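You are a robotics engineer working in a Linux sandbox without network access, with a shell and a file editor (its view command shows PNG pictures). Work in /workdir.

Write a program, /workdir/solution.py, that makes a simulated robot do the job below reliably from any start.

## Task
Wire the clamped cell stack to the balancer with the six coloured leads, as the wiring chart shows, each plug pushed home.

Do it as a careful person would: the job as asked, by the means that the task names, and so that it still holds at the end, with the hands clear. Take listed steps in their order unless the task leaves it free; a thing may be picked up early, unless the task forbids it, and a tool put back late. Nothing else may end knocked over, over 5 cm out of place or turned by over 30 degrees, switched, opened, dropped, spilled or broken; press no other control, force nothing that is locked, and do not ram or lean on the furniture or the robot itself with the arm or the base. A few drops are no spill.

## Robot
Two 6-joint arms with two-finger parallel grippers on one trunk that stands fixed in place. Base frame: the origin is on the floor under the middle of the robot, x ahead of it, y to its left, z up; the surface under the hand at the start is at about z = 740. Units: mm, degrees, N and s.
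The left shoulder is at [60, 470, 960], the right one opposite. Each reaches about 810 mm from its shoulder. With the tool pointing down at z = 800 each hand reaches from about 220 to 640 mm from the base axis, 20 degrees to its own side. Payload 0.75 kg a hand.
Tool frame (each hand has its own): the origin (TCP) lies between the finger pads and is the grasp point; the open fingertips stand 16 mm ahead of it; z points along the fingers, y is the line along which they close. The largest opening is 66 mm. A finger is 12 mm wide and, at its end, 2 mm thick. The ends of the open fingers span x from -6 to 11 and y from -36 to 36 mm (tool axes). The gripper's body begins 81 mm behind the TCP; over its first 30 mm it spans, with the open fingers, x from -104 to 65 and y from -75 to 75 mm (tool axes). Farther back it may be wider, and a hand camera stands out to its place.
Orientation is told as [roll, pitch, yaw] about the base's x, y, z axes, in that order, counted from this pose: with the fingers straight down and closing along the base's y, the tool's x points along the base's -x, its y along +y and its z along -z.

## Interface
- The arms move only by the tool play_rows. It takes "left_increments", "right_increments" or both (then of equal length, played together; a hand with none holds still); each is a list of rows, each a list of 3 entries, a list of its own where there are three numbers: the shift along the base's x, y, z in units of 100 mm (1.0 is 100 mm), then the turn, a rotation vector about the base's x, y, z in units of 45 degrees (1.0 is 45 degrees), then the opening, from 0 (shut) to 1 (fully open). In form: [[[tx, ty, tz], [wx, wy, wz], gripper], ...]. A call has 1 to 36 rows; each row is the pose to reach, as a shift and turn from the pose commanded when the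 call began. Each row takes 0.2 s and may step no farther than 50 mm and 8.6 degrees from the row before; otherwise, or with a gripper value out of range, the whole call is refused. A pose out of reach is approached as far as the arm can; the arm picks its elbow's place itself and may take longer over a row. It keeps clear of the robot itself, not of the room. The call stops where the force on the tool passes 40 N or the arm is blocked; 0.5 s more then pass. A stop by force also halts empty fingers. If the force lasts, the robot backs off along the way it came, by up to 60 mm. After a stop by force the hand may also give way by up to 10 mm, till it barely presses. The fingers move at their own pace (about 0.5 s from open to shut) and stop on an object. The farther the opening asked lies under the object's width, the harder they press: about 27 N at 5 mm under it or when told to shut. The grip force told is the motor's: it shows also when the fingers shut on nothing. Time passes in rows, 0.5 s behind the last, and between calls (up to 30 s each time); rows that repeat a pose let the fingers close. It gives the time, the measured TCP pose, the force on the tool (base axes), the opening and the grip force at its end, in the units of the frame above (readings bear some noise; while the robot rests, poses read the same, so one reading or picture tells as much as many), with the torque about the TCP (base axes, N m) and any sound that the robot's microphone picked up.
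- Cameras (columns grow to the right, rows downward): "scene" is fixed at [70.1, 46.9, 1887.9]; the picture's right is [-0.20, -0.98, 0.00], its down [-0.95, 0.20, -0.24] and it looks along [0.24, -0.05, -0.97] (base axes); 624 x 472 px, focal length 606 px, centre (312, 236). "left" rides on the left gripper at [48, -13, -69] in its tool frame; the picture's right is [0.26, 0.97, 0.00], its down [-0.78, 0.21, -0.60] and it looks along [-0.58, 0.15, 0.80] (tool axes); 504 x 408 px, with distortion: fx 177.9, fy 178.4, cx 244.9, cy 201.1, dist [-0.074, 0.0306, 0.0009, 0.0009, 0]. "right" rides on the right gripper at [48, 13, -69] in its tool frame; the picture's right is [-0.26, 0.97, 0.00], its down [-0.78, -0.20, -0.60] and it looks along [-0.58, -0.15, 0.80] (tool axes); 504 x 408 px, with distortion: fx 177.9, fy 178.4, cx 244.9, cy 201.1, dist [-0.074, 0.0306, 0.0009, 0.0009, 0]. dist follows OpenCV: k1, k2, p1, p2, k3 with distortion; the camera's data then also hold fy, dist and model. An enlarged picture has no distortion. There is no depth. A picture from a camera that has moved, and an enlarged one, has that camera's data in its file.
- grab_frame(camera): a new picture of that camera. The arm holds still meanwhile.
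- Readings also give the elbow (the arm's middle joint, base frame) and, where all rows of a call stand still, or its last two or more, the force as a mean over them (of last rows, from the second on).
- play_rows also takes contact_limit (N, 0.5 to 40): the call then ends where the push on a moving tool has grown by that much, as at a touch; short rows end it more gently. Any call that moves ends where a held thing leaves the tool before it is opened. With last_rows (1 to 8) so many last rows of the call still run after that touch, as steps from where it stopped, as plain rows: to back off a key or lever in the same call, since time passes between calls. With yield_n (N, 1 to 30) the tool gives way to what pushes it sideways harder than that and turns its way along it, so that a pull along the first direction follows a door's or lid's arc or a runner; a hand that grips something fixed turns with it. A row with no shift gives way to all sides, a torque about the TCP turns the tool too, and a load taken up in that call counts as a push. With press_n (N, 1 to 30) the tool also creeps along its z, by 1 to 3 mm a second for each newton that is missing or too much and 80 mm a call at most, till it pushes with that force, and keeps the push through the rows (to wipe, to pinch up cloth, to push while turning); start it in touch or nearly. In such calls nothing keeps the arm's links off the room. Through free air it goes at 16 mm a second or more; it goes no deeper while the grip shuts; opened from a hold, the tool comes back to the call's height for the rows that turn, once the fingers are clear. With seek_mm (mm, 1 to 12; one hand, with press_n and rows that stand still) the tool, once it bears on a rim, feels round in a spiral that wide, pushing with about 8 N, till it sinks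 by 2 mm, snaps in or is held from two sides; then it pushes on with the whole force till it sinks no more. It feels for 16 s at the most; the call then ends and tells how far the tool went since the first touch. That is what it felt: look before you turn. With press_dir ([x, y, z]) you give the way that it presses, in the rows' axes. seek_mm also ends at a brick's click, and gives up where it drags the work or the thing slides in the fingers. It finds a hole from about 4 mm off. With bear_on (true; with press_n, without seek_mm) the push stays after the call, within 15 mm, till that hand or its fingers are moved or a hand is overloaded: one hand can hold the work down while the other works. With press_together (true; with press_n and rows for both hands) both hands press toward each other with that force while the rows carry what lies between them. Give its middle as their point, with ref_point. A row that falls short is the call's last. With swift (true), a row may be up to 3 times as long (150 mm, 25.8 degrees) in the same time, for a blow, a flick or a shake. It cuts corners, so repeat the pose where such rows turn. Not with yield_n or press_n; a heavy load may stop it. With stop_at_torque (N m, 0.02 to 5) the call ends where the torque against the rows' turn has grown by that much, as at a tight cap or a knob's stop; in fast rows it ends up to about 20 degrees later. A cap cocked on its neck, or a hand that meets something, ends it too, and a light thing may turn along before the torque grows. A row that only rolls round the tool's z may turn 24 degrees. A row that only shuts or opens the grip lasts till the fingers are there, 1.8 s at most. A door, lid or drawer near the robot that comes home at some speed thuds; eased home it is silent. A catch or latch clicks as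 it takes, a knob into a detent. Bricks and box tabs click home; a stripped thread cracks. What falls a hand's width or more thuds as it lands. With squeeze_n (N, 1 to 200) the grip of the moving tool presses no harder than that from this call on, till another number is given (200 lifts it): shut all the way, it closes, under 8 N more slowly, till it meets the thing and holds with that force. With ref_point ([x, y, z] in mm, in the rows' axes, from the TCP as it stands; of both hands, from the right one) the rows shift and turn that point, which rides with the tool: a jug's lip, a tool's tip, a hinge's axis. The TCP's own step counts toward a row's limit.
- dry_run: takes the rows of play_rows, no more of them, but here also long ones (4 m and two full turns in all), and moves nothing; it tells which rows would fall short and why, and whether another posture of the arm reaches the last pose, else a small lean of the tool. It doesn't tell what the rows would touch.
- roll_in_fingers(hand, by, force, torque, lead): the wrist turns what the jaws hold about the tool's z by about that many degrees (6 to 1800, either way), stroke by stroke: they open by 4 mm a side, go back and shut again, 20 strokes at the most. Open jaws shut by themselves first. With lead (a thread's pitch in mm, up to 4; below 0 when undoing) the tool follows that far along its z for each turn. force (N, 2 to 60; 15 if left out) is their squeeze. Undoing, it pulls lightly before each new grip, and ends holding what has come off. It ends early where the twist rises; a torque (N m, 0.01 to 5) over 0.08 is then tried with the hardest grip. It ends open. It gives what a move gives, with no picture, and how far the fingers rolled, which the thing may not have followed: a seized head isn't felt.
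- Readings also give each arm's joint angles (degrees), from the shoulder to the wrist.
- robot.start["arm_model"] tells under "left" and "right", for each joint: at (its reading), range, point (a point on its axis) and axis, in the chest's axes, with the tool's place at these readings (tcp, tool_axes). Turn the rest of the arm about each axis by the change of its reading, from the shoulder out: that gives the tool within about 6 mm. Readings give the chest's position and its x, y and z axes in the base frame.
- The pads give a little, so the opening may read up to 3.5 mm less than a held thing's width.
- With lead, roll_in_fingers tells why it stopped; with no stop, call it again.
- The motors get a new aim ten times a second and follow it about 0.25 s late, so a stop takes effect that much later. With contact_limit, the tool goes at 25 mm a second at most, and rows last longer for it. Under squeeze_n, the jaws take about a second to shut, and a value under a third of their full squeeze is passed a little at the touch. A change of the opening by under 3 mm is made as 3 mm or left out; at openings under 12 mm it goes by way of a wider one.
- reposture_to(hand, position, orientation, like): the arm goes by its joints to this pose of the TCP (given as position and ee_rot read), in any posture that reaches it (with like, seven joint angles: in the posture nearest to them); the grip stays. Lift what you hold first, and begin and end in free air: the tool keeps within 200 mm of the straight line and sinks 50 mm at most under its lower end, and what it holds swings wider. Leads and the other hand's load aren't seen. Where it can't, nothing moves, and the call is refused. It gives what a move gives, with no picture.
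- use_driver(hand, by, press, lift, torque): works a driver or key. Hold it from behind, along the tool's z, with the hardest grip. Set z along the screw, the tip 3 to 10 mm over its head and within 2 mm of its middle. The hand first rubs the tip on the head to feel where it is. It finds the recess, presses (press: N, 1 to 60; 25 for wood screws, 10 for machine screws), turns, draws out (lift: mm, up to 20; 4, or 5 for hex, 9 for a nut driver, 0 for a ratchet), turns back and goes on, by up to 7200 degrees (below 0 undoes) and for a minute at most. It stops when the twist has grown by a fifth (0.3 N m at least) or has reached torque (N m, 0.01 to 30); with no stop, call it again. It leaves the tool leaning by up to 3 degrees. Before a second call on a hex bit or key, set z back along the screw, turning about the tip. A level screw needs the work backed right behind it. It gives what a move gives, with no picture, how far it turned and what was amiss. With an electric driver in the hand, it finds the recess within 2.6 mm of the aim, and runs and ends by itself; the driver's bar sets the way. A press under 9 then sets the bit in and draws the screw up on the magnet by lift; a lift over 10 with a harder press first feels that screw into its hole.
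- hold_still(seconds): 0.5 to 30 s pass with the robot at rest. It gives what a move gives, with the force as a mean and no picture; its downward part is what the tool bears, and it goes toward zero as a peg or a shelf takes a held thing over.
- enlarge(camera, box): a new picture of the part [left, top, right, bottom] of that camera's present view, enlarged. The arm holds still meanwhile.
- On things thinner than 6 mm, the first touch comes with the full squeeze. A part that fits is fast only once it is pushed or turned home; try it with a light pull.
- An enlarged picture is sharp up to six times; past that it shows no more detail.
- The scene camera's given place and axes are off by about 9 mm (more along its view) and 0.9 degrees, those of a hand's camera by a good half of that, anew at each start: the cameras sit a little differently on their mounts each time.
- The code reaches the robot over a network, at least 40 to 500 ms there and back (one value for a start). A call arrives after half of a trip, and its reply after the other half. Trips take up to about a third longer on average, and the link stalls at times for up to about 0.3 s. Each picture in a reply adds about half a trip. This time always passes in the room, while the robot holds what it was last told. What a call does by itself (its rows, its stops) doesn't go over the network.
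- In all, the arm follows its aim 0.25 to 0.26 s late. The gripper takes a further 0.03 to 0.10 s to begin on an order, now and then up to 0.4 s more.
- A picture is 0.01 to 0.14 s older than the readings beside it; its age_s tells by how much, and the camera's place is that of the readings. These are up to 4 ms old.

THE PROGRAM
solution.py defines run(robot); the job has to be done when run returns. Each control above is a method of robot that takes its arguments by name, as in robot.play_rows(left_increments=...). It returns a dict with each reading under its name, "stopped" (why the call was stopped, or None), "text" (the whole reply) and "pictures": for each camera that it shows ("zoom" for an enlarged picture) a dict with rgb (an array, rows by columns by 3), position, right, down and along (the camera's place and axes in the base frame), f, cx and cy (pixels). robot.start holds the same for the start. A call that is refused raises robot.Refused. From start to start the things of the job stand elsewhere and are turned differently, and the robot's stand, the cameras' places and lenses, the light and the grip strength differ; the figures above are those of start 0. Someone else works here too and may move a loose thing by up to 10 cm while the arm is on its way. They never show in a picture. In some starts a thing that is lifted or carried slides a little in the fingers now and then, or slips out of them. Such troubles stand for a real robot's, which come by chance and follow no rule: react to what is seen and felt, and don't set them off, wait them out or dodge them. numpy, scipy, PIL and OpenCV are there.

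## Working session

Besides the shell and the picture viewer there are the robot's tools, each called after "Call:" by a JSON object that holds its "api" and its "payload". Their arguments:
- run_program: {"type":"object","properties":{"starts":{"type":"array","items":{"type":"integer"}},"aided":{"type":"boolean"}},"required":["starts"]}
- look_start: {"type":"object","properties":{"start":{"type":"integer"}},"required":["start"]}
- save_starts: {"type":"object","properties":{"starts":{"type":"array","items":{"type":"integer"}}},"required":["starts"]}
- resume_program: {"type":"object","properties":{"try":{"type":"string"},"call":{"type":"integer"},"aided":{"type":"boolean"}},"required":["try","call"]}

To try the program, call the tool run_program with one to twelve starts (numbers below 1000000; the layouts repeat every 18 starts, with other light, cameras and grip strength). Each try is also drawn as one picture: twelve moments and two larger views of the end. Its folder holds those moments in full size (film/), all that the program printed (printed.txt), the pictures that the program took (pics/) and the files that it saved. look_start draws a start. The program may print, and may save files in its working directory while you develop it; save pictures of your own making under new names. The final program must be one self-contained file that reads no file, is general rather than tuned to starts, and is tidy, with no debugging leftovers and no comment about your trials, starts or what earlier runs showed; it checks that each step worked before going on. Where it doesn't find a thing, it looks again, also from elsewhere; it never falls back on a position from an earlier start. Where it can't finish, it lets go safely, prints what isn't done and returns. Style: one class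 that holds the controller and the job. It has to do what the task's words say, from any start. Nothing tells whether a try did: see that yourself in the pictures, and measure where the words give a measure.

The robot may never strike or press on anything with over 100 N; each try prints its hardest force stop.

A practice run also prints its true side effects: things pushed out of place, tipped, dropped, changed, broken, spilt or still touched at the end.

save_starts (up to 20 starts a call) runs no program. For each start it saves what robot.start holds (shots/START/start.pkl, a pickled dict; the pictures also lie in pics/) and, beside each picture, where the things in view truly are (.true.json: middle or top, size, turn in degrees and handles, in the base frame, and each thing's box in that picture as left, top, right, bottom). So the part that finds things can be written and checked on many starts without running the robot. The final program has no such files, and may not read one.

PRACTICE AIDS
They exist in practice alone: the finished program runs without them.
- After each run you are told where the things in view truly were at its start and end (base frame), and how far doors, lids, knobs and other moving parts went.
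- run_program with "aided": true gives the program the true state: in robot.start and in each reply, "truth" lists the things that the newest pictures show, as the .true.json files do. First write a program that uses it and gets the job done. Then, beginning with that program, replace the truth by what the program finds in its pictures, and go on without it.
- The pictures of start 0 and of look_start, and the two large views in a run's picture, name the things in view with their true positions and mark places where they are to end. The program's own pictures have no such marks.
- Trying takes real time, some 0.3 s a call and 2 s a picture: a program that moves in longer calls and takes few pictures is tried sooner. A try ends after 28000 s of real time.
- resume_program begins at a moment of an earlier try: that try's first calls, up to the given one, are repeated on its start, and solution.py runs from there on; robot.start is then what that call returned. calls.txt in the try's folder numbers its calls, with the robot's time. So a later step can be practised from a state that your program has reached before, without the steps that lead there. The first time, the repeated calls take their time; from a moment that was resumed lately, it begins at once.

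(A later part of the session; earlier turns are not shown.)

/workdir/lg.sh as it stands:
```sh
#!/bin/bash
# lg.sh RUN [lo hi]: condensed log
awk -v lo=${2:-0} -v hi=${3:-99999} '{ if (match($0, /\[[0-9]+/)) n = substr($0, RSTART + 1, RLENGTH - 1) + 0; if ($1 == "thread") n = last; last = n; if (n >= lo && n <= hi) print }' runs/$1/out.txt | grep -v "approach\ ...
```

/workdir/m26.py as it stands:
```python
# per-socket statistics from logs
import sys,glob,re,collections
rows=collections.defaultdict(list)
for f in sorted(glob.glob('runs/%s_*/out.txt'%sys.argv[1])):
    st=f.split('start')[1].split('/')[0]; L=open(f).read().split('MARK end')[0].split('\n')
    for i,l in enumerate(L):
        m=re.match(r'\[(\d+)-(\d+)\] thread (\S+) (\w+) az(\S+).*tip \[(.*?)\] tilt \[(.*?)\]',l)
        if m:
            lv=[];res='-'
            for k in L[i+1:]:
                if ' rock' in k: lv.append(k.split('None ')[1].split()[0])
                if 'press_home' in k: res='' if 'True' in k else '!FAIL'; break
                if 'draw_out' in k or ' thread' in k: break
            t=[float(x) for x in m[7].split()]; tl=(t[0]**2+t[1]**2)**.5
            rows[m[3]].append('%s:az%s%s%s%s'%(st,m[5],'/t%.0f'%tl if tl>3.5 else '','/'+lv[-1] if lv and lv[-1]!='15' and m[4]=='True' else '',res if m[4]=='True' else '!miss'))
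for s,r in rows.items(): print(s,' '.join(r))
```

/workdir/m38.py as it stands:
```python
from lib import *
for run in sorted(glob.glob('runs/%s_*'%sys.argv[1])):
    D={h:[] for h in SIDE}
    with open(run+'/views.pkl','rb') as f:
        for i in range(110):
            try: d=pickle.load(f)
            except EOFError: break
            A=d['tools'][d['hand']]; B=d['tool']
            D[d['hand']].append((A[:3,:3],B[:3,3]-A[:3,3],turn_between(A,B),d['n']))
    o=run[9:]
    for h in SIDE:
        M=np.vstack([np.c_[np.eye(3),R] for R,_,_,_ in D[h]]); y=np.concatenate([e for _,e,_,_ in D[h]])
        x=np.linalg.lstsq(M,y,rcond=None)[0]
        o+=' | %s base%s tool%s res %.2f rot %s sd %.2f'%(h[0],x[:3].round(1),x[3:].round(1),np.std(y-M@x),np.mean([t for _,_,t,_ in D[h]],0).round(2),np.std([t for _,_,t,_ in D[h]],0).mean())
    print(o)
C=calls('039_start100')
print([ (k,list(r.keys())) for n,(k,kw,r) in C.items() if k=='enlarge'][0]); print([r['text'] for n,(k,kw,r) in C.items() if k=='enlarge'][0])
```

```bash
cd /workdir; for r in runs/039_*; do echo == $r; grep "DONE" $r/out.txt | head -12 | cut -c1-70 | tr '\n' ';'; echo; tail -2 $r/printed.txt | cut -c1-200; done
```

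```text
== runs/039_start100
DONE blue 196 t 316.2 ['B3', '4'];DONE black 324 t 561.8 ['B0', '1'];DONE yellow 430 t 750.2 ['B1', '2'];DONE red 515 t 914.6 ['B4', '5'];DONE green 612 t 1093.9 ['B2', '3'];DONE white 734 t 1303.8 ['T', '6'];
All six leads are wired as the chart shows and were seen to sit home.
== runs/039_start101
DONE blue 195 t 408.6 ['B3', '4'];DONE black 323 t 685.0 ['B0', '1'];DONE yellow 426 t 903.6 ['B1', '2'];DONE red 518 t 1096.1 ['B4', '5'];DONE green 606 t 1284.2 ['B2', '3'];DONE white 838 t 1782.4 ['T', '6'];
All six leads are wired as the chart shows and were seen to sit home.
== runs/039_start102
DONE blue 190 t 324.4 ['B3', '4'];DONE black 315 t 579.7 ['B0', '1'];DONE yellow 400 t 752.4 ['B1', '2'];DONE red 484 t 916.1 ['B4', '5'];DONE green 572 t 1097.8 ['B2', '3'];DONE white 659 t 1273.2 ['T', '6'];
All six leads are wired as the chart shows and were seen to sit home.
== runs/039_start103
DONE blue 192 t 329.4 ['B3', '4'];DONE black 279 t 496.1 ['B0', '1'];DONE yellow 413 t 736.4 ['B1', '2'];DONE red 503 t 896.9 ['B4', '5'];DONE green 667 t 1192.7 ['B2', '3'];DONE white 815 t 1450.8 ['T', '6'];
Not done: a plug may not be home
== runs/039_start104
DONE blue 165 t 277.9 ['B3', '4'];DONE black 254 t 441.6 ['B0', '1'];DONE yellow 340 t 601.6 ['B1', '2'];DONE red 605 t 1037.7 ['B4', '5'];DONE green 695 t 1199.6 ['B2', '3'];DONE white 1000 t 1767.0 ['T', '6'];
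All six leads are wired as the chart shows and were seen to sit home.
== runs/039_start105
DONE blue 165 t 319.6 ['B3', '4'];DONE black 291 t 582.7 ['B0', '1'];DONE yellow 379 t 769.0 ['B1', '2'];DONE red 925 t 1935.9 ['B4', '5'];DONE green 1117 t 2292.2 ['B2', '3'];DONE white 1218 t 2490.8 ['T', '6'];
All six leads are wired as the chart shows and were seen to sit home.
== runs/039_start106
DONE blue 162 t 293.0 ['B3', '4'];DONE black 257 t 466.7 ['B0', '1'];DONE yellow 346 t 646.8 ['B1', '2'];DONE red 402 t 741.0 [];DONE green 578 t 1062.2 ['B2', '3'];DONE white 805 t 1502.0 ['T', '6'];
Not done: B4, 5
== runs/039_start107
DONE blue 189 t 356.8 ['B3', '4'];DONE black 277 t 523.7 ['B0', '1'];DONE yellow 362 t 693.0 ['B1', '2'];DONE red 457 t 870.1 ['B4', '5'];DONE green 614 t 1165.0 ['B2', '3'];DONE white 900 t 1720.6 ['T', '6'];
Not done: a plug may not be home
== runs/039_start108
DONE blue 201 t 398.8 [];DONE black 287 t 573.3 ['B0', '1'];DONE yellow 416 t 817.0 ['B1', '2'];DONE red 548 t 1070.3 ['B4', '5'];DONE green 802 t 1541.0 ['B2', '3'];DONE white 1213 t 2306.9 [];DONE blue 1914 t 3760.7 [];DONE white 2830 t 5510.6 ['T', '6'];DONE blue 3104 t 6042.0 ['B3', '4'];DONE blue 3182 t 6201.0 ['B3', '4'];
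All six leads are wired as the chart shows and were seen to sit home.
== runs/039_start109
DONE blue 198 t 342.5 ['B3', '4'];DONE black 436 t 783.8 ['B0', '1'];DONE yellow 521 t 942.6 ['B1', '2'];DONE red 612 t 1107.8 ['B4', '5'];DONE green 698 t 1271.0 ['B2', '3'];DONE white 1648 t 2970.5 [];DONE white 1949 t 3509.6 [];DONE white 2406 t 4393.3 [];DONE white 3365 t 6207.8 [];DONE white 4264 t 7897.9 [];DONE white 5166 t 9640.0 [];
Not done: T, 6
== runs/039_start110
DONE blue 939 t 1589.1 [];DONE black 1702 t 2976.1 [];DONE yellow 2266 t 4043.9 [];DONE red 2829 t 5083.8 ['B4', '5'];DONE green 3617 t 6518.9 [];DONE white 4481 t 8049.4 [];DONE blue 4887 t 8797.9 [];DONE black 5528 t 10075.5 [];DONE yellow 5614 t 10201.2 [];DONE green 6436 t 11707.1 [];DONE white 7073 t 12899.6 [];DONE blue 7136 t 13011.6 [];
== runs/039_start111
DONE blue 159 t 259.7 ['B3', '4'];DONE black 301 t 520.5 ['B0', '1'];DONE yellow 390 t 684.8 ['B1', '2'];DONE red 478 t 841.3 ['B4', '5'];DONE green 569 t 1006.8 ['B2', '3'];DONE white 659 t 1168.3 ['T', '6'];
All six leads are wired as the chart shows and were seen to sit home.
```

```bash
cd /workdir; python3 m38.py 039 2>&1 | cut -c1-260; python3 m26.py 033 | cut -c1-420
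```

```text
start100 | l base[ 0.5  0.5 -0.8] tool[-0.1 -0.  -0.5] res 0.22 rot [-0.03 -0.09 -0.13] sd 0.06 | r base[1.4 0.4 0.1] tool[-0.1 -0.2 -0.2] res 0.28 rot [-0.04 -0.1  -0.06] sd 0.08
start101 | l base[-0.6 -0.2 -0.8] tool[ 0.   0.1 -0.4] res 0.44 rot [ 0.01  0.02 -0.04] sd 0.12 | r base[-1.   0.8 -0.1] tool[-0.2 -0.1 -0.5] res 0.36 rot [-0.    0.02  0.02] sd 0.09
start102 | l base[-0.6  0.1 -0.7] tool[-0.   0.  -0.3] res 0.26 rot [ 0.03  0.05 -0.07] sd 0.07 | r base[-0.5  1.2  0.2] tool[ 0.  -0.  -0.2] res 0.38 rot [ 0.04  0.03 -0.03] sd 0.10
start103 | l base[ 0.   0.5 -0.7] tool[-0.1  0.2 -0.3] res 0.24 rot [ 0.05  0.03 -0.01] sd 0.07 | r base[0.8 0.9 0.1] tool[ 0.   0.  -0.3] res 0.27 rot [0.06 0.03 0.06] sd 0.07
start104 | l base[ 0.   0.6 -0.8] tool[-0.1  0.  -0.4] res 0.19 rot [ 0.06  0.04 -0.06] sd 0.05 | r base[0.8 0.8 0.1] tool[-0.  -0.1 -0.2] res 0.24 rot [0.04 0.04 0.  ] sd 0.07
start105 | l base[ 0.4  0.6 -0.8] tool[-0.1  0.2 -0.3] res 0.34 rot [ 0.03 -0.    0.02] sd 0.08 | r base[1.3 0.5 0.2] tool[-0.1  0.  -0.2] res 0.39 rot [ 0.03 -0.01  0.05] sd 0.10
start106 | l base[ 0.2 -0.8 -0.8] tool[-0.1  0.1 -0.4] res 0.30 rot [ 0.01 -0.09 -0.02] sd 0.08 | r base[-0.7 -0.9  0.1] tool[-0.1 -0.2 -0.3] res 0.34 rot [ 0.02 -0.07  0.04] sd 0.09
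start107 | l base[-0.5 -0.  -0.7] tool[-0.1  0.1 -0.5] res 0.29 rot [ 0.08 -0.05 -0.04] sd 0.08 | r base[-0.6  1.   0.2] tool[-0.2 -0.2 -0.3] res 0.35 rot [ 0.07 -0.07 -0.01] sd 0.09
start108 | l base[ 0.9  0.  -0.9] tool[-1.7  0.5  1.7] res 0.34 rot [-0.02 -0.   -0.05] sd 0.09 | r base[ 1.1 -0.8  0.2] tool[-0.  -0.1 -0.2] res 0.53 rot [-0.01 -0.   -0.01] sd 0.10
start109 | l base[-0.3  0.3 -0.6] tool[-0.1  0.1 -0.3] res 0.26 rot [ 0.01  0.01 -0.06] sd 0.06 | r base[0.2 0.9 0.2] tool[-0.1 -0.1 -0.1] res 0.27 rot [ 0.    0.01 -0.01] sd 0.08
start110 | l base[-0.4  0.3 -0.7] tool[-3.1  1.2  3.9] res 0.25 rot [-0.02 -0.06  0.09] sd 0.06 | r base[ 0.1  1.2 -0. ] tool[-0.1 -0.1 -0.4] res 0.26 rot [-0.02 -0.06  0.13] sd 0.07
start111 | l base[-0.5  0.1 -0.7] tool[-0.   0.1 -0.4] res 0.21 rot [-0.03  0.02 -0.02] sd 0.06 | r base[-0.5  1.1 -0. ] tool[-0.1 -0.1 -0.3] res 0.26 rot [-0.04  0.03  0.05] sd 0.06
('enlarge', ['stopped', 'text', '1.72 times; it has an f, cx and cy of its own'])
1.72 times; it has an f, cx and cy of its own
B3 10:az135/21 12:az75 14:az150 18:az180 19:az135/18 20:az105 24:az150/t4 26:az90 29:az165 31:az165/18 33:az120 7:az150
4 10:az-60 12:az-60 14:az-45 18:az-30 19:az-60 20:az-45 24:az-60!miss 24:az-60/t8!miss 24:az-90/27 26:az-45 29:az-45 31:az-60 33:az-30 7:az-15
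B4 10:az105 12:az-165 14:az90 18:az180 19:az165/27!FAIL 19:az165 20:az90/t8/18 24:az90 26:az180 29:az75 31:az165 33:az90 7:az150
5 10:az-45 12:az-45 14:az-30 18:az-15 19:az-60 20:az-30 24:az-60 26:az-45 29:az-45 31:az-60 33:az-15 7:az-15
B2 10:az150 12:az60/t5 14:az165 18:az45 19:az75 20:az165 24:az90 26:az-165 29:az-165 31:az75 33:az90 7:az165
3 10:az-75 12:az-60 14:az-60 18:az-30 19:az-75 20:az-60 24:az-75 26:az-60 29:az-60 31:az-75 33:az-45 7:az-30
T 10:az105 12:az75 14:az105 18:az60 19:az90 20:az105 24:az105 26:az90 29:az75 31:az90 33:az105 7:az90
6 10:az-75/t5!miss 10:az-75 12:az-75 14:az-75 18:az-75 19:az-75 20:az-90 24:az-75 26:az-75 29:az-75 31:az-75 33:az-75 7:az-75
B0 10:az90 12:az45 14:az-165 14:az60 18:az30/t5 18:az45 18:az30/t8/27!FAIL 19:az75 19:az75 20:az60/t6 24:az-165 26:az60 26:az45/t7 29:az45 31:az75 33:az75 7:az60
1 10:az-60 12:az-60 14:az-30/27!FAIL 14:az-30/t4!miss 14:az-30 18:az-30/27!FAIL 18:az-30/t24!miss 18:az-30/27!FAIL 18:az-30!miss 19:az-60/t37!miss 19:az-60 20:az-60 24:az-60 26:az-60/t7/27!FAIL 26:az-60/27!FAIL 26:az-30/27!FAIL 26:az165/27!FAIL 29:az-45 31:az-60!miss 31:az-60!miss 31:az-60/18 33:az-30/t5 7:az-15
B1 10:az105 12:az60 14:az75 18:az60 19:az90 20:az75 24:az90 26:az75 29:az75 29:az75 31:az90 33:az90 7:az75
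2 10:az-90 12:az-90 14:az-30 18:az-15 19:az-90 20:az-30 24:az-90 26:az-30 29:az-30/27!FAIL 29:az-30!miss 29:az-30/27!FAIL 29:az-30 31:az-75/t4/18 33:az-15 7:az0
```

```bash
cd /workdir; diff src_bak3/g_insert.py src/g_insert.py | head -300; for r in runs/033_*; do echo == $r; grep "DONE" $r/out.txt | head -12 | cut -c1-70 | tr '\n' ';'; echo; tail -2 $r/printed.txt | cut -c1-200; done
```

```text
27c27
<                 and abs(corner[2] + 3) < 8 + 2 * slack
---
>                 and abs(corner[2] + 3) < 8 + 2 * slack and abs(self.reading[hand + '_opening'] - BODY_WIDTH) < 2
54c54,75
<     def thread(self, hand, socket, home):
---
>     def come_over(self, hand, socket, pose):
>         """Brings the held plug to a tool pose over its socket; tells whether it got there.
> 
>         A lead's second end comes down from outside its row of sockets, so that the slack falls clear of the other row.
>         """
>         if self.loose_count(self.held[hand].colour) < 2:
>             for share in (3.6, 2.4, 1.2):
>                 aside = shift(share * SOCKETS[socket][1][0] * X + 90 * Z) @ pose
>                 if self.reach_cost(hand, [aside], BODY_WIDTH + 8) < np.inf:
>                     if not (self.travel(hand, backward(hand, aside), TETHERED_SPEED)
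>                             and self.follow({hand: self.path_through(hand, [backward(hand, pose)])}, TETHERED_SPEED)):
>                         return False
>                     break
>         return self.go(hand, pose, 4, TETHERED_SPEED) and self.holds(hand)
> 
>     def sweep(self, hand):
>         """Circles the pin low over the socket, wider and wider, to push away cables that would get under the plug."""
>         radii = np.r_[np.linspace(4, 20, 17), np.full(9, 20), 14, 7, 0]
>         self.play({hand: [(radius * heading(36 * k) - 3 * (radius > 7) * Z, np.zeros(3)) for k, radius in enumerate(radii)]})
>         self.step(hand, 20 * Z)
> 
>     def thread(self, hand, socket, home, sweep):
60c81
<         if not (self.go(hand, shift(HOVER * Z) @ home @ inverse(load.pose), 4, 30) and self.holds(hand)):
---
>         if not self.come_over(hand, socket, shift(HOVER * Z) @ home @ inverse(load.pose)):
64a86,88
>         if sweep:
>             self.lower(hand, mouth, (22, 12, 6, 3), 1.5)
>             self.sweep(hand)
88,89c112,116
<     def rock(self, hand, force, mouth, upright):
<         """Like press, while the plug rocks about the socket's mouth and the upright tool pose, so that it cannot bind."""
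---
>     def rock(self, hand, force, mouth, upright, sway=0):
>         """Like press, while the plug rocks about the socket's mouth and the upright tool pose, so that it cannot bind.
> 
>         sway widens the rocking about the line along which the fingers close.
>         """
92c119,120
<         turns = [min(k / 3, 1) * (back + 2.5 * heading(45 * k)) for k in range(1, 17)] + [back] * 2
---
>         rounds = [2.5 * heading(45 * k) + sway * (heading(45 * k) @ pose[:3, 1]) * pose[:3, 1] for k in range(1, 17)]
>         turns = [min(k / 3, 1) * (back + turn) for k, turn in enumerate(rounds, 1)] + [back] * 2
96,97c124,125
<     def press_home(self, hand, mouth, forces=(15, 18, 21, 24, 27)):
<         """Pushes the threaded plug down, harder and harder; tells whether it snapped in."""
---
>     def press_home(self, hand, mouth, forces):
>         """Pushes the threaded plug down, harder and harder, till it snaps in or the fingers slide along it."""
99,102c127,132
<         upright = self.tool(hand)
<         for force in forces:
<             if self.holds(hand) and not self.snapped:
<                 self.rock(hand, force, mouth, upright)
---
>         if self.holds(hand):
>             tilt = np.degrees(np.cross((self.tool(hand) @ self.held[hand].pose)[:3, 2], -Z))
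>             upright = nudge(np.r_[tilt / 2, 0, 0, 0]) @ self.tool(hand)
>             for count, force in enumerate(forces):
>                 if self.holds(hand) and not self.snapped and mouth[2] - self.tip(hand)[2] < PLUG_TIP - PLUG_FACE + 3:
>                     self.rock(hand, force, mouth, upright, min(1.5 * count, 3))
104d133
<         return self.snapped
121,124c150,155
<         """Brings the held plug home in its socket and lets it go; tells whether that was done."""
<         socket, tried = socket_of(self.held[hand].colour, hand), []
<         for _ in range(4):
<             if not (self.holds(hand) and self.well_held(hand, 1)):
---
>         """Brings the held plug home in its socket and lets it go; tells whether it stands there now."""
>         colour = self.held[hand].colour
>         socket = socket_of(colour, hand)
>         tried = self.tried[socket]
>         for attempt in range(2):
>             if not (self.ready(hand, 1) if attempt else self.well_held(hand, 1)):
126,127c157
<             load = self.held[hand]
<             tried.append(self.insertion(hand, socket, load.pose, tried[1:])[1])
---
>             home = self.insertion(hand, socket, self.held[hand].pose, tried[-1:])[1]
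129,132c159,168
<             mouth = self.thread(hand, socket, tried[-1])
<             if mouth is not None and self.press_home(hand, mouth):
<                 self.plugged[socket] = SimpleNamespace(colour=load.colour, pose=tried[-1], grip=inverse(load.pose))
<                 self.release(hand)
---
>             mouth = self.thread(hand, socket, home, sweep=bool(tried))
>             tried.append(home)
>             if mouth is not None:
>                 self.press_home(hand, mouth, (15, 18, 18, 21, 24)[:3 + (len(tried) - 1) // 2])
>             if not self.snapped and (self.draw_out(hand, socket) or mouth is None):
>                 self.step(hand, HOVER * Z, speed=TETHERED_SPEED)
>                 continue
>             self.plugged[socket] = SimpleNamespace(colour=colour, pose=home, pushed=False)
>             self.release(hand)
>             if self.snapped or not self.unplug(hand, socket):
134d169
<             self.draw_out(hand, socket)
140c175
<         """How far a view shows a plug above its seat: infinite for an empty socket, None where it cannot tell."""
---
>         """How far a view shows a plug above its seat, or None where it does not show it."""
147c182,183
<         return fit.pose[2, 3] - PLUG_FACE - mouth[2] if fit.body > 0.5 and fit.match > 0.5 else None
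---
>         gap = fit.pose[2, 3] - PLUG_FACE - mouth[2]
>         return gap if fit.body > 0.38 and fit.match > 0.6 and -2.5 < gap < 14 else None
150c186
<         """Looks at this hand's panel from several sides; gives the gaps that were seen under its plugs."""
---
>         """Looks at this hand's panel from several sides; gives the gap under each plug, or None if it was not seen."""
160c196
<         return {socket: np.median(seen) for socket, seen in gaps.items() if seen}
---
>         return {socket: np.median(seen) if seen else None for socket, seen in gaps.items()}
163c199
<         """Takes hold again of a plug that stands in its socket; tells whether the hand has it."""
---
>         """Takes hold again of a plug in its socket, or feels that the socket is empty; tells whether the hand has it."""
168,169c204,207
<         self.opening[hand] = 24
<         if not (self.go(hand, pose @ plug.grip @ shift(-HOVER * Z)) and self.grasp(hand, plug.colour, pose, plug.grip)):
---
>         for opening, spare in ((22, 0), (28, 5)):
>             self.opening[hand], self.felt_nothing = opening, False
>             if self.go(hand, pose @ AIR_GRIP @ shift(-HOVER * Z)) and self.grasp(hand, plug.colour, pose, AIR_GRIP, spare):
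>                 return True
171c209,211
<         return self.holds(hand)
---
>         if self.felt_nothing:
>             del self.plugged[socket]
>         return False
174c214
<         """Takes a plug out of its socket again, so that its lead can be hung up anew; tells whether it came out."""
---
>         """Takes a plug out of its socket again, so that it can be put in anew; tells whether the socket is empty."""
178c218
<                 self.step(hand, HOVER * Z)
---
>                 self.step(hand, HOVER * Z, speed=TETHERED_SPEED)
184,192c224,240
<         """Inspects this hand's panel and pushes home what has come loose; tells whether all was well."""
<         loose = {socket: gap for socket, gap in self.inspect(hand).items() if gap > 1}
<         for socket, gap in loose.items():
<             if gap == np.inf:
<                 del self.plugged[socket]
<             elif self.regrip(hand, socket, gap):
<                 self.snapped = False
<                 self.press_home(hand, self.socket(socket), (15, 19))
<                 self.release(hand)
---
>         """Inspects this hand's panel; tells whether all was well.
> 
>         A plug that stands out or cannot be seen gets another push. One that still stands out is put in anew.
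>         """
>         well = True
>         for socket, gap in self.inspect(hand).items():
>             plug = self.plugged.get(socket)
>             if plug and not plug.pushed and (gap is None or gap > 1):
>                 if self.regrip(hand, socket, gap or 0):
>                     self.snapped, plug.pushed = False, True
>                     self.press_home(hand, self.socket(socket), (15, 18))
>                     self.release(hand)
>                 well = False
>             elif plug and gap is not None and gap > 1.6:
>                 self.unplug(hand, socket)
>                 self.wire(plug.colour)
>                 well = False
194c242
<         return not loose
---
>         return well
== runs/033_start10

B3:-2 4:-3 B4:-2 5:-3 B2:-2 3:-3 T:-2 6:-3 B0:-2 1:-3 B1:? 2:?
B3:-2 4:-3 B4:-2 5:-3 B2:-2 3:-3 T:-2 6:-2 B0:-2 1:-3 B1:? 2:?
== runs/033_start12

B3:-2 4:-1 B4:-2 5:-1 B2:-2 3:-1 T:-2 6:-1 B0:-2 1:-1 B1:? 2:?
B3:-2 4:-1 B4:-2 5:-1 B2:-2 3:-1 T:-2 6:-1 B0:-2 1:-1 B1:? 2:?
== runs/033_start14

B3:-1 4:-1 B4:-1 5:-1 B2:-1 3:-1 T:-1 6:-1 B0:-1 1:-1 B1:? 2:?
B3:-1 4:-1 B4:-1 5:-1 B2:-1 3:-1 T:-1 6:-1 B0:-1 1:-1 B1:? 2:?
== runs/033_start18

B3:-3 4:-3 B4:-3 5:-3 B2:-3 3:-3 T:-3 6:-3 B0:4 1:- B1:? 2:?
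B3:-3 4:-3 B4:-3 5:-3 B2:-2 3:-3 T:-3 6:-3 B0:4 1:- B1:? 2:?
== runs/033_start19

B3:-2 4:-2 B4:-2 5:-2 B2:-2 3:-2 T:-2 6:-2 B0:-2 1:-2 B1:? 2:?
B3:-2 4:-2 B4:-2 5:-2 B2:-2 3:-1 T:-2 6:-2 B0:-2 1:-2 B1:? 2:?
== runs/033_start20

B3:-0 4:-0 B4:-0 5:-0 B2:-0 3:-0 T:-0 6:-0 B0:1 1:-0 B1:? 2:?
B3:-0 4:-0 B4:-0 5:-0 B2:-0 3:1 T:-0 6:-0 B0:1 1:-0 B1:? 2:?
== runs/033_start24

B3:-1 4:2 B4:-1 5:-1 B2:-1 3:-1 T:-1 6:-1 B0:-1 1:-1 B1:? 2:?
B3:-1 4:1 B4:-1 5:-0 B2:-1 3:-0 T:-1 6:-0 B0:-1 1:-1 B1:? 2:?
== runs/033_start26

B3:-1 4:-0 B4:-1 5:1 B2:-1 3:-0 T:-1 6:-0 B0:0 1:- B1:? 2:?
B3:-1 4:-0 B4:-1 5:1 B2:-1 3:-0 T:-1 6:-0 B0:-1 1:- B1:? 2:?
== runs/033_start29

B3:-0 4:-1 B4:-0 5:-1 B2:-0 3:-1 T:-0 6:-1 B0:-0 1:-1 B1:? 2:?
B3:-0 4:-1 B4:-0 5:-1 B2:-0 3:-1 T:-0 6:-1 B0:-0 1:-1 B1:? 2:?
== runs/033_start31

B3:-2 4:-2 B4:-2 5:-2 B2:-2 3:-2 T:-2 6:-2 B0:-2 1:-2 B1:? 2:?
B3:-2 4:-2 B4:-2 5:-2 B2:-2 3:-2 T:-2 6:-2 B0:-2 1:-2 B1:? 2:?
== runs/033_start33

B3:-1 4:-1 B4:-1 5:-1 B2:-1 3:-1 T:-1 6:-1 B0:-1 1:-1 B1:? 2:?
B3:-1 4:-1 B4:-1 5:-1 B2:-1 3:-1 T:-1 6:-1 B0:-1 1:-1 B1:? 2:?
== runs/033_start7

B3:2 4:2 B4:2 5:2 B2:2 3:2 T:2 6:3 B0:2 1:2 B1:? 2:?
B3:2 4:2 B4:2 5:2 B2:2 3:2 T:2 6:3 B0:2 1:2 B1:? 2:?
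```

```bash
cd /workdir; cat m28.py m25.py m34.py; ls runs/033_start18 | head -40; ls runs/039_start100 | head -30
```

```text
# m28.py RUNPREFIX tag: crop of overview pictures
from lib import *
ims=[]
for d in sorted(glob.glob('runs/%s_*'%sys.argv[1]), key=lambda d:int(d.split('start')[1])):
    f=glob.glob(d+'/ov_*_%s.png'%sys.argv[2])
    if f:
        im=cv2.imread(f[0])[...,::-1]; h,w=im.shape[:2]
        ims.append(label(cv2.resize(im[h//5:h-h//5,w//4:w-w//4],None,fx=1.25,fy=1.25,interpolation=cv2.INTER_CUBIC),d.split('_')[1]))
sheet(ims,4)
# m25.py RUN items...: ov pictures (oN) and views (N)
from m34 import *
ims=[]; jobs=[]
for a in sys.argv[1:]:
    if 'start' in a: jobs.append((a,[]))
    else: jobs[-1][1].append(a)
for run,items in jobs:
    ns=sorted(int(a) for a in items if a[0]!='o'); V=dict(zip(ns,some(run,ns)))
    for a in items:
        if a[0]=='o':
            fs=sorted(glob.glob('runs/%s/ov_*'%run)); f=([f for f in fs if int(f.split('ov_')[1][:4])>=int(a[1:])]+fs[-1:])[0]
            ims.append(label(cv2.resize(cv2.imread(f)[...,::-1],(504,408),interpolation=cv2.INTER_AREA),run[9:]+' '+f.split('/')[-1]))
        elif int(a) in V:
            v=V[int(a)]; ims.append(label(v.rgb.copy(),'%s %d %s'%(run[9:],v.n,v.tag.split('<')[0])))
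sheet(ims,min(len(ims),4 if len(ims)!=6 else 3),scale=.85)
# m34.py RUN n n n ...: views with finger mask + held plug fit
from lib import *
def some(run, ns):
    out=[]; ns=sorted(ns)
    with open('/workdir/runs/%s/views.pkl' % run, 'rb') as f:
        while ns:
            try: d = pickle.load(f)
            except EOFError: break
            if d['n']>=ns[0]:
                ns.pop(0); v = SimpleNamespace(**d); v.rgb = v.image; v.image = np.float32(v.image)
                v.free = np.unpackbits(v.free)[:v.image.shape[0] * v.image.shape[1]].reshape(v.image.shape[:2]) > 0
                out.append(v)
    return out
if __name__=='__main__':
    ims=[]; jobs=[]
    for a in sys.argv[1:]:
        if 'start' in a: jobs.append((a,[]))
        else: jobs[-1][1].append(int(a))
    for run,ns in jobs:
        for v in some(run,ns):
            w=prep(v); im=outline(v)
            if w.held[v.hand]:
                w.reading={v.hand+'_opening':12}
                w.check_hold(v.hand,v); draw(im,v,v.tool@w.held[v.hand].pose,(0,255,255))
            ims.append(label(im,'%s %d %s'%(run[9:],v.n,v.tag.split('<')[0])))
    sheet(ims,min(len(ims),3))
calls.pkl
calls.txt
film
film.png
out.txt
ov_0242_blue.png
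ov_0325_red.png
ov_0415_green.png
ov_0528_white.png
ov_0609_stop.png
ov_0632_stop.png
ov_0717_stop.png
ov_0722_stop.png
ov_0871_stop.png
ov_0893_stop.png
ov_0952_stop.png
ov_0957_stop.png
ov_0959_black.png
ov_1045_yellow.png
ov_1068_end.png
ov_1078_stop.png
ov_1082_sabotage.png
ov_1105_mended.png
pics
printed.txt
solution.py
state_1045.pkl
state_242.pkl
state_325.pkl
state_437.pkl
state_528.pkl
state_75.pkl
state_959.pkl
views.pkl
calls.pkl
calls.txt
film
film.png
out.txt
ov_0196_blue.png
ov_0324_black.png
ov_0430_yellow.png
ov_0515_red.png
ov_0612_green.png
ov_0734_white.png
ov_0757_end.png
pics
printed.txt
solution.py
views.pkl
```

```bash
cd /workdir; python3 m28.py 033 red; cp tmp/a.png tmp/b.png; python3 m28.py 033 white
```

```text
(no output)
```

View /workdir/tmp/b.png

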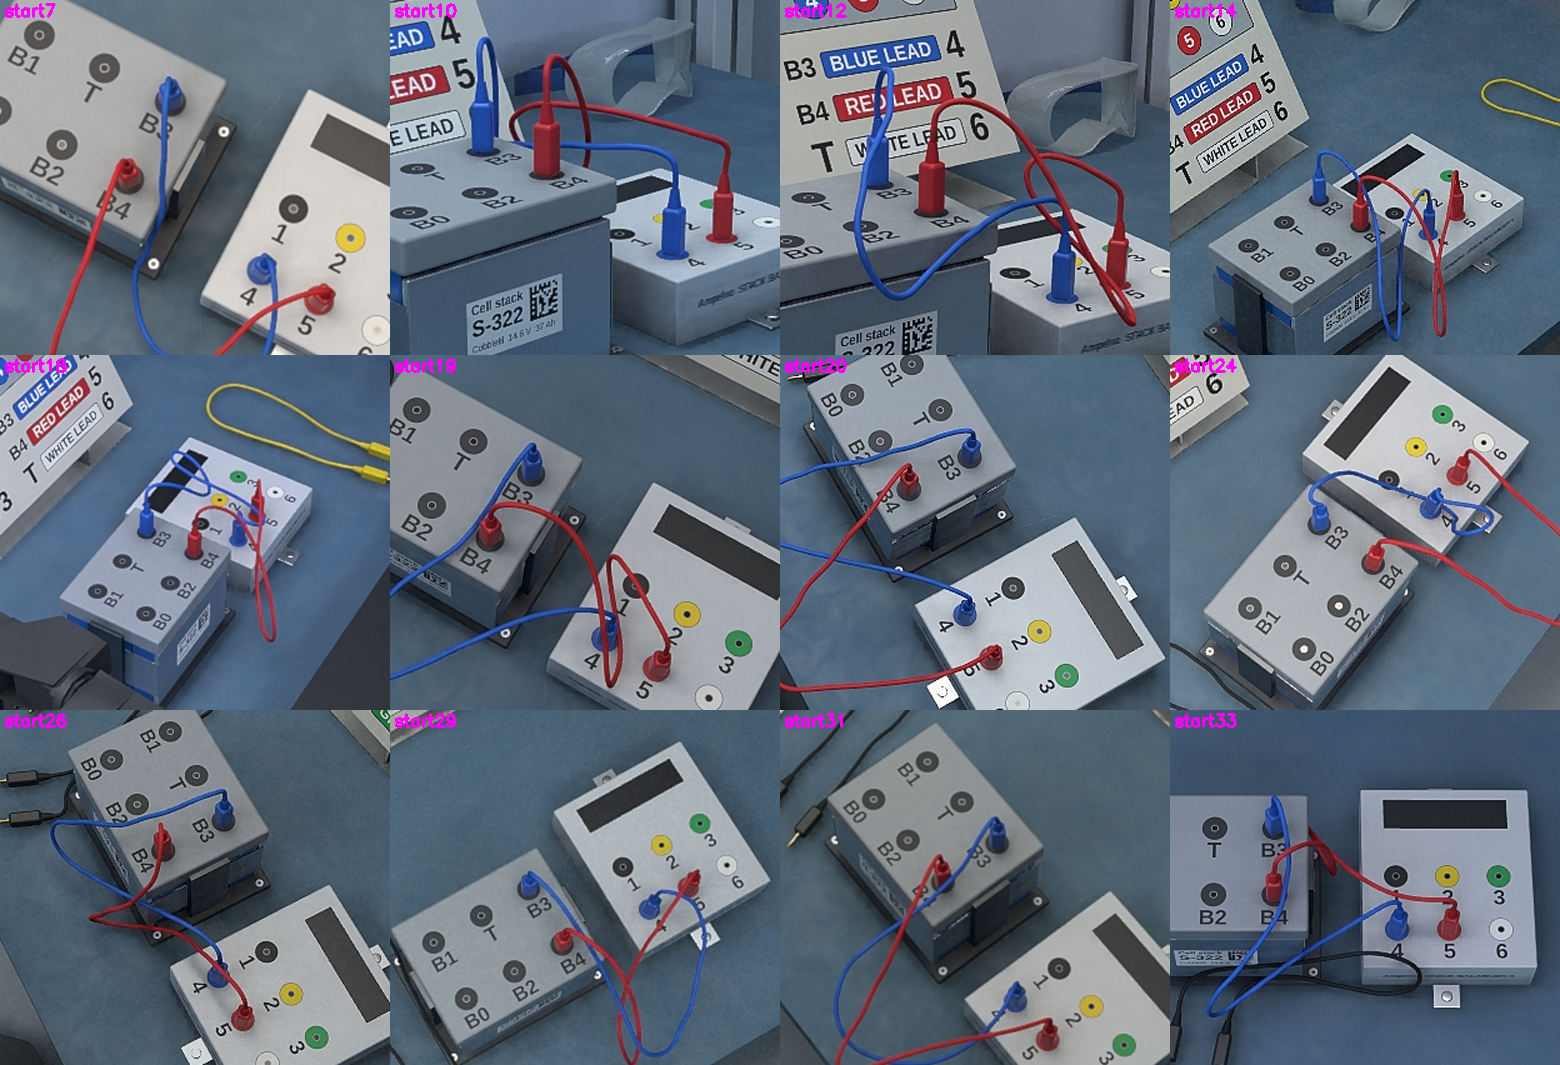

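View /workdir/tmp/a.png

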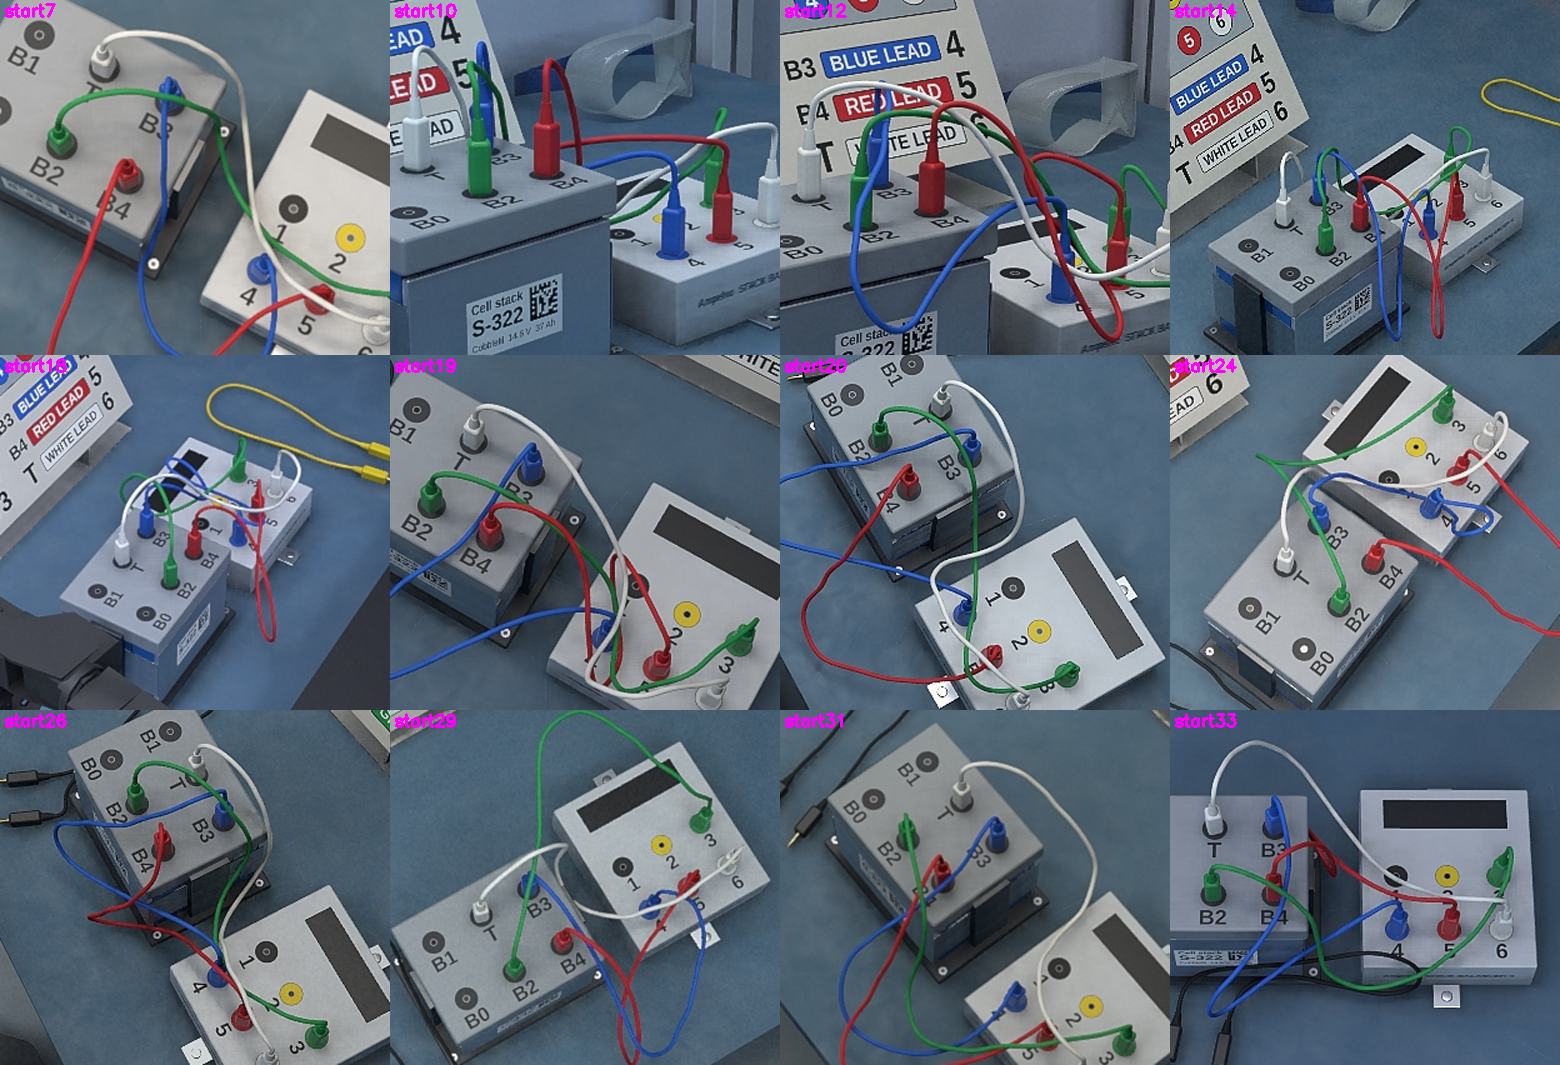

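```bash
cd /workdir; python3 m26.py 039 | python3 -c "
import sys,re
for l in sys.stdin:
    s,*r=l.split(); r=[x for x in r if not x.startswith('110')]
    import collections; d=collections.OrderedDict()
    for x in r: d.setdefault(x.split(':')[0],[]).append(x.split(':')[1])
    print(s,' | '.join(k+':'+','.join(v[:9]) for k,v in d.items() if len(v)>1 or '!' in v[0]))
"; for s in 101 103 104 105 107; do echo == $s; grep "inspect" runs/039_start$s/out.txt | cut -c1-140 | head -6; done
```

```text
B3 108:az60/t12/18!FAIL,az105/t12!miss,az60/t12!miss,az105/t4/18!FAIL,az60/t28!miss,az60/t15!miss,az105/t25!miss,az60/t16!miss,az60/t32!miss
4 
B0 
1 
B1 108:az60!miss,az30/t5
2 
B4 104:az165/18!FAIL,az105/t8!miss,az165 | 105:az150/t5/18!FAIL,az120/18!FAIL,az150/t23!miss,az105!FAIL,az150/t6/18!FAIL,az105/t21/24!FAIL,az150/t22!miss,az120/t18!miss,az165 | 108:az180!miss,az-150
5 
B2 103:az180/18!FAIL,az150/18 | 108:az-165!miss,az165/t28!miss,az-165/t22!miss,az165/t7
3 
T 101:az105/t5!miss,az180!miss,az90/t12!miss,az-165 | 104:az75/18!FAIL,az105/t5!miss,az75!miss,az180/t5 | 106:az105/t22!miss,az180/t23!miss,az90/18 | 108:az90!miss,az180!miss,az90!FAIL,az180/t20!miss,az105!miss,az75!miss,az105/24!FAIL,az75/t8!miss,az180/t11/18!FAIL
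6 
== 101
[838-848] inspect['left'] -> * {'B3': -0.1, 'B0': -0.3, 'B1': 0.1, 'B4': 0.1, 'B2': -0.2, 'T': 0.5}
[849-859] inspect['right'] -> * {'4': -0.0, '1': -0.1, '2': -0.3, '5': -0.3, '3': 0.0, '6': -1.3}
== 103
[815-825] inspect['left'] -> * {'B3': 0.1, 'B0': -0.2, 'B1': -0.1, 'B4': -0.0, 'B2': 1.8, 'T': -0.1}
[843-853] inspect['right'] -> * {'4': 0.1, '1': 3.5, '2': -0.6, '5': -0.4, '3': -0.3, '6': -1.5}
[877-887] inspect['left'] -> * {'B3': 0.0, 'B0': -0.4, 'B1': 0.1, 'B4': -0.1, 'B2': -0.3, 'T': -0.1}
[888-898] inspect['right'] -> * {'4': 0.0, '1': None, '2': 1.4, '5': -0.4, '3': -0.0, '6': -1.3}
[936-946] inspect['left'] -> * {'B3': -0.1, 'B0': -0.4, 'B1': 0.1, 'B4': 0.0, 'B2': -0.3, 'T': -0.1}
[947-957] inspect['right'] -> * {'4': -0.0, '1': 1.6, '2': 1.1, '5': -0.4, '3': 0.6, '6': -1.6}
== 104
[1000-1010] inspect['left'] -> * {'B3': 0.1, 'B0': -0.0, 'B1': 0.3, 'B4': 0.0, 'B2': -0.3, 'T': 0.1}
[1011-1021] inspect['right'] -> * {'4': 0.1, '1': -0.8, '2': -0.5, '5': -0.4, '3': -0.4, '6': -1.3}
== 105
[1218-1228] inspect['left'] -> * {'B3': -0.3, 'B0': 0.5, 'B1': -0.1, 'B4': -0.1, 'B2': -0.1, 'T': -0.1}
[1229-1239] inspect['right'] -> * {'4': -0.3, '1': -0.3, '2': -1.4, '5': -0.4, '3': -0.6, '6': -1.7}
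== 107
[900-910] inspect['left'] -> * {'B3': -0.2, 'B0': -0.3, 'B1': -0.0, 'B4': -0.1, 'B2': -0.3, 'T': 7.3}
[937-947] inspect['right'] -> * {'4': -0.0, '1': -0.2, '2': -0.7, '5': -0.5, '3': -0.8, '6': None}
[968-978] inspect['left'] -> * {'B3': -0.2, 'B0': -0.3, 'B1': 0.1, 'B4': -0.1, 'B2': -0.2, 'T': 7.4}
[1005-1015] inspect['right'] -> * {'4': -0.0, '1': -0.3, '2': -1.0, '5': -0.5, '3': -0.7, '6': None}
[1016-1026] inspect['left'] -> * {'B3': -0.1, 'B0': -0.3, 'B1': 0.4, 'B4': -0.0, 'B2': -0.3, 'T': 9.1}
[1054-1064] inspect['right'] -> * {'4': -0.0, '1': -0.4, '2': -1.0, '5': -0.4, '3': -0.7, '6': None}
```

```bash
cd /workdir; W=150 ./lg.sh 039_start104 400 610
```

```text
[400-401] rock['left'] -> None -10 z 11.8
[400-401] draw_out['left', 'B4'] -> True 
[403-409] change_over['left'] -> None 
    [418] hanging110 [35. 23. 16.] tilt 17
    [421] hanging50 [-3. -0. -0.] tilt 17
[421-429] close_on['left'] -> False op 45.1 miss [  5.9   0.5 -40.2]
    [430] hanging50 [-1.  4.  1.] tilt 18
    [433] hanging50 [33. 20.  6.] tilt 20
    [436] hanging50 [34. 16. 11.] tilt 22
    [439] hanging50 [26.  2. -6.] tilt 24
    [441] hanging50 None
    [448] hanging110 [30. 18. 13.] tilt 18
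    [450] hanging50 [-0.  1.  1.] tilt 17
[450-459] close_on['left'] -> False op 44.9 miss [  3.6  -1.  -41.5]
    [460] hanging50 [ -2. -27.   1.] tilt 14
    [463] hanging50 [-7. 20.  7.] tilt 12
    [466] hanging50 [ 8.  3. -5.] tilt 17
    [469] hanging50 [-0.  0. -1.] tilt 16
[469-481] close_on['left'] -> False op 45.1 miss [  5.3   2.7 -42.8]
    [482] hanging50 [-1.  1.  2.] tilt 17
    [485] hanging50 [33. 21.  4.] tilt 20
    [488] hanging50 [30.  7.  9.] tilt 21
    [495] hanging110 [26. 21. 17.] tilt 10
    [497] hanging50 [ 3. -1. -1.] tilt 15
    [500] hanging50 [ 0.  0. -1.] tilt 17
[500-507] close_on['left'] -> True op 12.0 miss [0.3 0.1 2.9]
[508-509] face_cable['left'] -> None 
[411-509] catch['left'] -> True 
[523-525] sweep['left'] -> None 
[538-538] check_hold['left'] -> False lean52.3 corner[-9.   1.6  3. ] yaw-0.0 roll0.5 op12.0
[541-541] check_hold['left'] -> False lean52.3 corner[-9.   1.6  3. ] yaw-0.0 roll0.5 op12.0
[514-542] thread B4 False az105 q[ 52.  37.  78.  39.  27. -53.] tip [-1.8 -1.6 -5.4] tilt [ 2.4 -7.7] lean52.3 corner[-9.   1.6  3. ] 
[542-543] rock['left'] -> None -10 z 45.0
[542-543] draw_out['left', 'B4'] -> True 
[553-555] sweep['left'] -> None 
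[545-569] thread B4 True az165 q[ 64.  49.  51. -28.  60.  60.] tip [-0.4 -2.9 -9.3] tilt [ 0.9 -1.3] lean57.7 corner[-9.6  1.9  4.3] 
   [571] heard: snap
[570-571] rock['left'] -> None 15 z -16.2
[569-572] press_home['left'] -> None True z -15.9
[574-576] back_out['left'] -> None z 259 tool_z [ 0.3  -0.47 -0.83]
[514-577] connect['left'] -> True 
[577-594] thread 5 True az-75 q[  13.   34.  106.   60.   63. -136.] tip [ -0.3  -1.1 -10. ] tilt [0.3 2.4] lean41.4 corner[-5.4  0.5  0.8] 
   [596] heard: snap
[595-596] rock['right'] -> None 15 z -17.2
[594-597] press_home['right'] -> None True z -17.2
[599-603] back_out['right'] -> None z 254 tool_z [-0. -0. -1.]
[577-604] connect['right'] -> True 
[605-608] aim[] -> * c12 left op28 lean44 st0 at [ -88.  349. -120.] az-179 lit12
[608-614] close_on['left'] -> True op 12.0 miss [0.6 0.6 0.2]
[605-617] fetch['green'] -> True 
[605-694] wire['green'] -> None 
DONE green 695 t 1199.6 ['B2', '3']
```

```bash
cd /workdir; cat m39.py; W=150 ./lg.sh 039_start104 360 402 | head -30; grep -n "sight_socket" runs/039_start104/out.txt | sed -n 1,60p | grep "B4" | cut -c1-110
```

```text
# first attempt's last sight before threading, for given run:socket
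from m34 import *
import re
ims=[]
for a in sys.argv[1:]:
    run,s=a.split(':'); k=0
    if '/' in s: s,k=s.split('/'); k=int(k)
    L=open('runs/%s/out.txt'%run).read().split('\n')
    th=[re.match(r'\[(\d+)-(\d+)\] thread',l) for l in L if ' thread %s '%s in l][k]
    ns=[int(m[1]) for m in (re.match(r'\[\d+-(\d+)\] sight_socket',l) for l in L) if m and int(th[1])<int(m[1])<=int(th[2])]
    for v in some(run,[ns[0],ns[-1]]): ims.append(label(v.rgb.copy(),'%s %s %d'%(run[9:],s,v.n)))
sheet(ims,6,scale=.62)
    [361] hanging110 [28. 15. -4.] tilt 1
    [364] hanging50 [-4. -0.  1.] tilt 2
[364-371] close_on['left'] -> True op 12.0 miss [0.3 0.1 2.7]
[372-373] face_cable['left'] -> None 
[388-388] check_hold['left'] -> False lean40.9 corner[-5.1  1.1  3. ] yaw-0.5 roll0.4 op12.0
[378-395] thread B4 True az165 q[ 69.  45.  65. -54.  50.  83.] tip [ 1.6 -3.8 -8.5] tilt [ 0.9 -0. ] lean40.9 corner[-5.1  1.1  3. ] 
[396-397] rock['left'] -> None 15 z -14.0
[397-398] rock['left'] -> None 18 z -15.2
[398-399] rock['left'] -> None 18 z -18.7
[395-400] press_home['left'] -> None False z -18.8
[400-401] rock['left'] -> None -10 z 11.8
[400-401] draw_out['left', 'B4'] -> True 
[378-403] connect['left'] -> False 
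150:[381-382] sight_socket['left', 'B4'] -> *  [ 0.1 -2.2  0.6] tip-m [ 2.8  6.8 35.7]
153:[387-388] sight_socket['left', 'B4'] -> *  [-0.4 -2.8  0.8] tip-m [-0.2  1.1  6.8]
201:[517-518] sight_socket['left', 'B4'] -> * HIDDEN [0. 0. 0.] tip-m [ 1.5  5.4 39.6]
206:[529-530] sight_socket['left', 'B4'] -> *  [-1.4 -0.4 -0.7] tip-m [ 2.3 -2.5  4.9]
209:[537-538] sight_socket['left', 'B4'] -> *  [-1.5 -0.6 -0.6] tip-m [-0.3 -0.9 -4.7]
211:[540-541] sight_socket['left', 'B4'] -> *  [-1.7 -0.8 -0.6] tip-m [-0.1 -0.9 -4.7]
217:[547-548] sight_socket['left', 'B4'] -> *  [ 0.1 -1.7 -0.2] tip-m [-6.  -1.5 41.1]
222:[562-563] sight_socket['left', 'B4'] -> *  [ 0.2 -1.8  0.6] tip-m [-1.  -0.3  6.9]
```

```bash
cd /workdir; python3 m25.py 039_start104 382 388 518 530 548 563 039_start103 o300 o667; cp tmp/a.png tmp/b.png; grep "sight_socket" runs/039_start103/out.txt | grep "B2\|'1'" | cut -c1-110;  grep "sight_socket" runs/039_start105/out.txt | grep "B4" | cut -c1-110
```

```text
[256-257] sight_socket['right', '1'] -> *  [-0.9 -0.3 -0.7] tip-m [ 0.4  1.4 44.7]
[262-263] sight_socket['right', '1'] -> *  [-0.8 -0.3 -0.9] tip-m [-1.1 -0.9  7.3]
[580-581] sight_socket['left', 'B2'] -> *  [-0.1 -0.8 -1.5] tip-m [ 0.5  1.4 42.4]
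[586-587] sight_socket['left', 'B2'] -> *  [ 0.3  0.2 -1.1] tip-m [-1.4 -0.4  7. ]
[602-603] sight_socket['left', 'B2'] -> *  [ 0.3 -0.2 -1.4] tip-m [ 3.8  6.8 42.1]
[616-617] sight_socket['left', 'B2'] -> *  [ 0.2  0.  -0.9] tip-m [-2.3  1.5  7.8]
[420-421] sight_socket['left', 'B4'] -> *  [ 0.6 -0.4 -0.8] tip-m [ 6.9 -3.1 36.7]
[430-431] sight_socket['left', 'B4'] -> * HIDDEN [ 0.6 -0.4 -0.8] tip-m [-9.   5.8  9.1]
[436-437] sight_socket['left', 'B4'] -> *  [ 0.7 -0.1 -0.4] tip-m [-0.1 -1.  -5.4]
[449-450] sight_socket['left', 'B4'] -> *  [ 0.3 -0.5 -0.8] tip-m [ 1.9  5.8 39.7]
[461-462] sight_socket['left', 'B4'] -> *  [ 0.1 -0.4 -0.3] tip-m [-1.1  0.6  4.4]
[544-545] sight_socket['left', 'B4'] -> *  [ 0.5 -0.4 -1. ] tip-m [-0.7  3.  40.5]
[556-557] sight_socket['left', 'B4'] -> *  [ 0.5 -0.2 -0.4] tip-m [12.7 -8.2  8.7]
[593-594] sight_socket['left', 'B4'] -> *  [ 0.2 -0.5 -0.5] tip-m [-1.8  3.3 37.7]
[605-606] sight_socket['left', 'B4'] -> *  [ 0.3 -0.6 -0.4] tip-m [0.3 0.8 2.5]
[652-653] sight_socket['left', 'B4'] -> *  [ 0.2 -0.2 -0.5] tip-m [ 0.4  3.9 38. ]
[664-665] sight_socket['left', 'B4'] -> *  [ 0.5  0.1 -0.6] tip-m [ 1.1 -1.9  7.8]
[704-705] sight_socket['left', 'B4'] -> *  [ 0.3 -0.5 -0.9] tip-m [ 4.3  4.2 45.4]
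[716-717] sight_socket['left', 'B4'] -> *  [ 0.3 -0.7 -0.4] tip-m [  3.3 -10.9   7.2]
[765-766] sight_socket['left', 'B4'] -> *  [ 0.7 -0.4 -0.7] tip-m [-1.5  3.  39.9]
[777-778] sight_socket['left', 'B4'] -> *  [ 0.4 -0.3 -0.7] tip-m [11.5 -6.7  8.2]
[813-814] sight_socket['left', 'B4'] -> *  [ 0.3 -0.6 -0.7] tip-m [ 2.5  4.5 38. ]
[825-826] sight_socket['left', 'B4'] -> *  [ 0.3 -0.4 -0.8] tip-m [ 3.4 -5.4  6.7]
[831-832] sight_socket['left', 'B4'] -> *  [ 0.6 -0.3 -0.4] tip-m [ 1.  -2.7 -3.8]
[834-835] sight_socket['left', 'B4'] -> *  [ 0.8 -0.4 -0.2] tip-m [ 0.2 -2.  -3.7]
[873-874] sight_socket['left', 'B4'] -> *  [ 0.5 -0.3 -0.9] tip-m [-0.3  1.  41.3]
[885-886] sight_socket['left', 'B4'] -> *  [ 0.8 -0.  -0.8] tip-m [-1.6  0.4  7.1]
```

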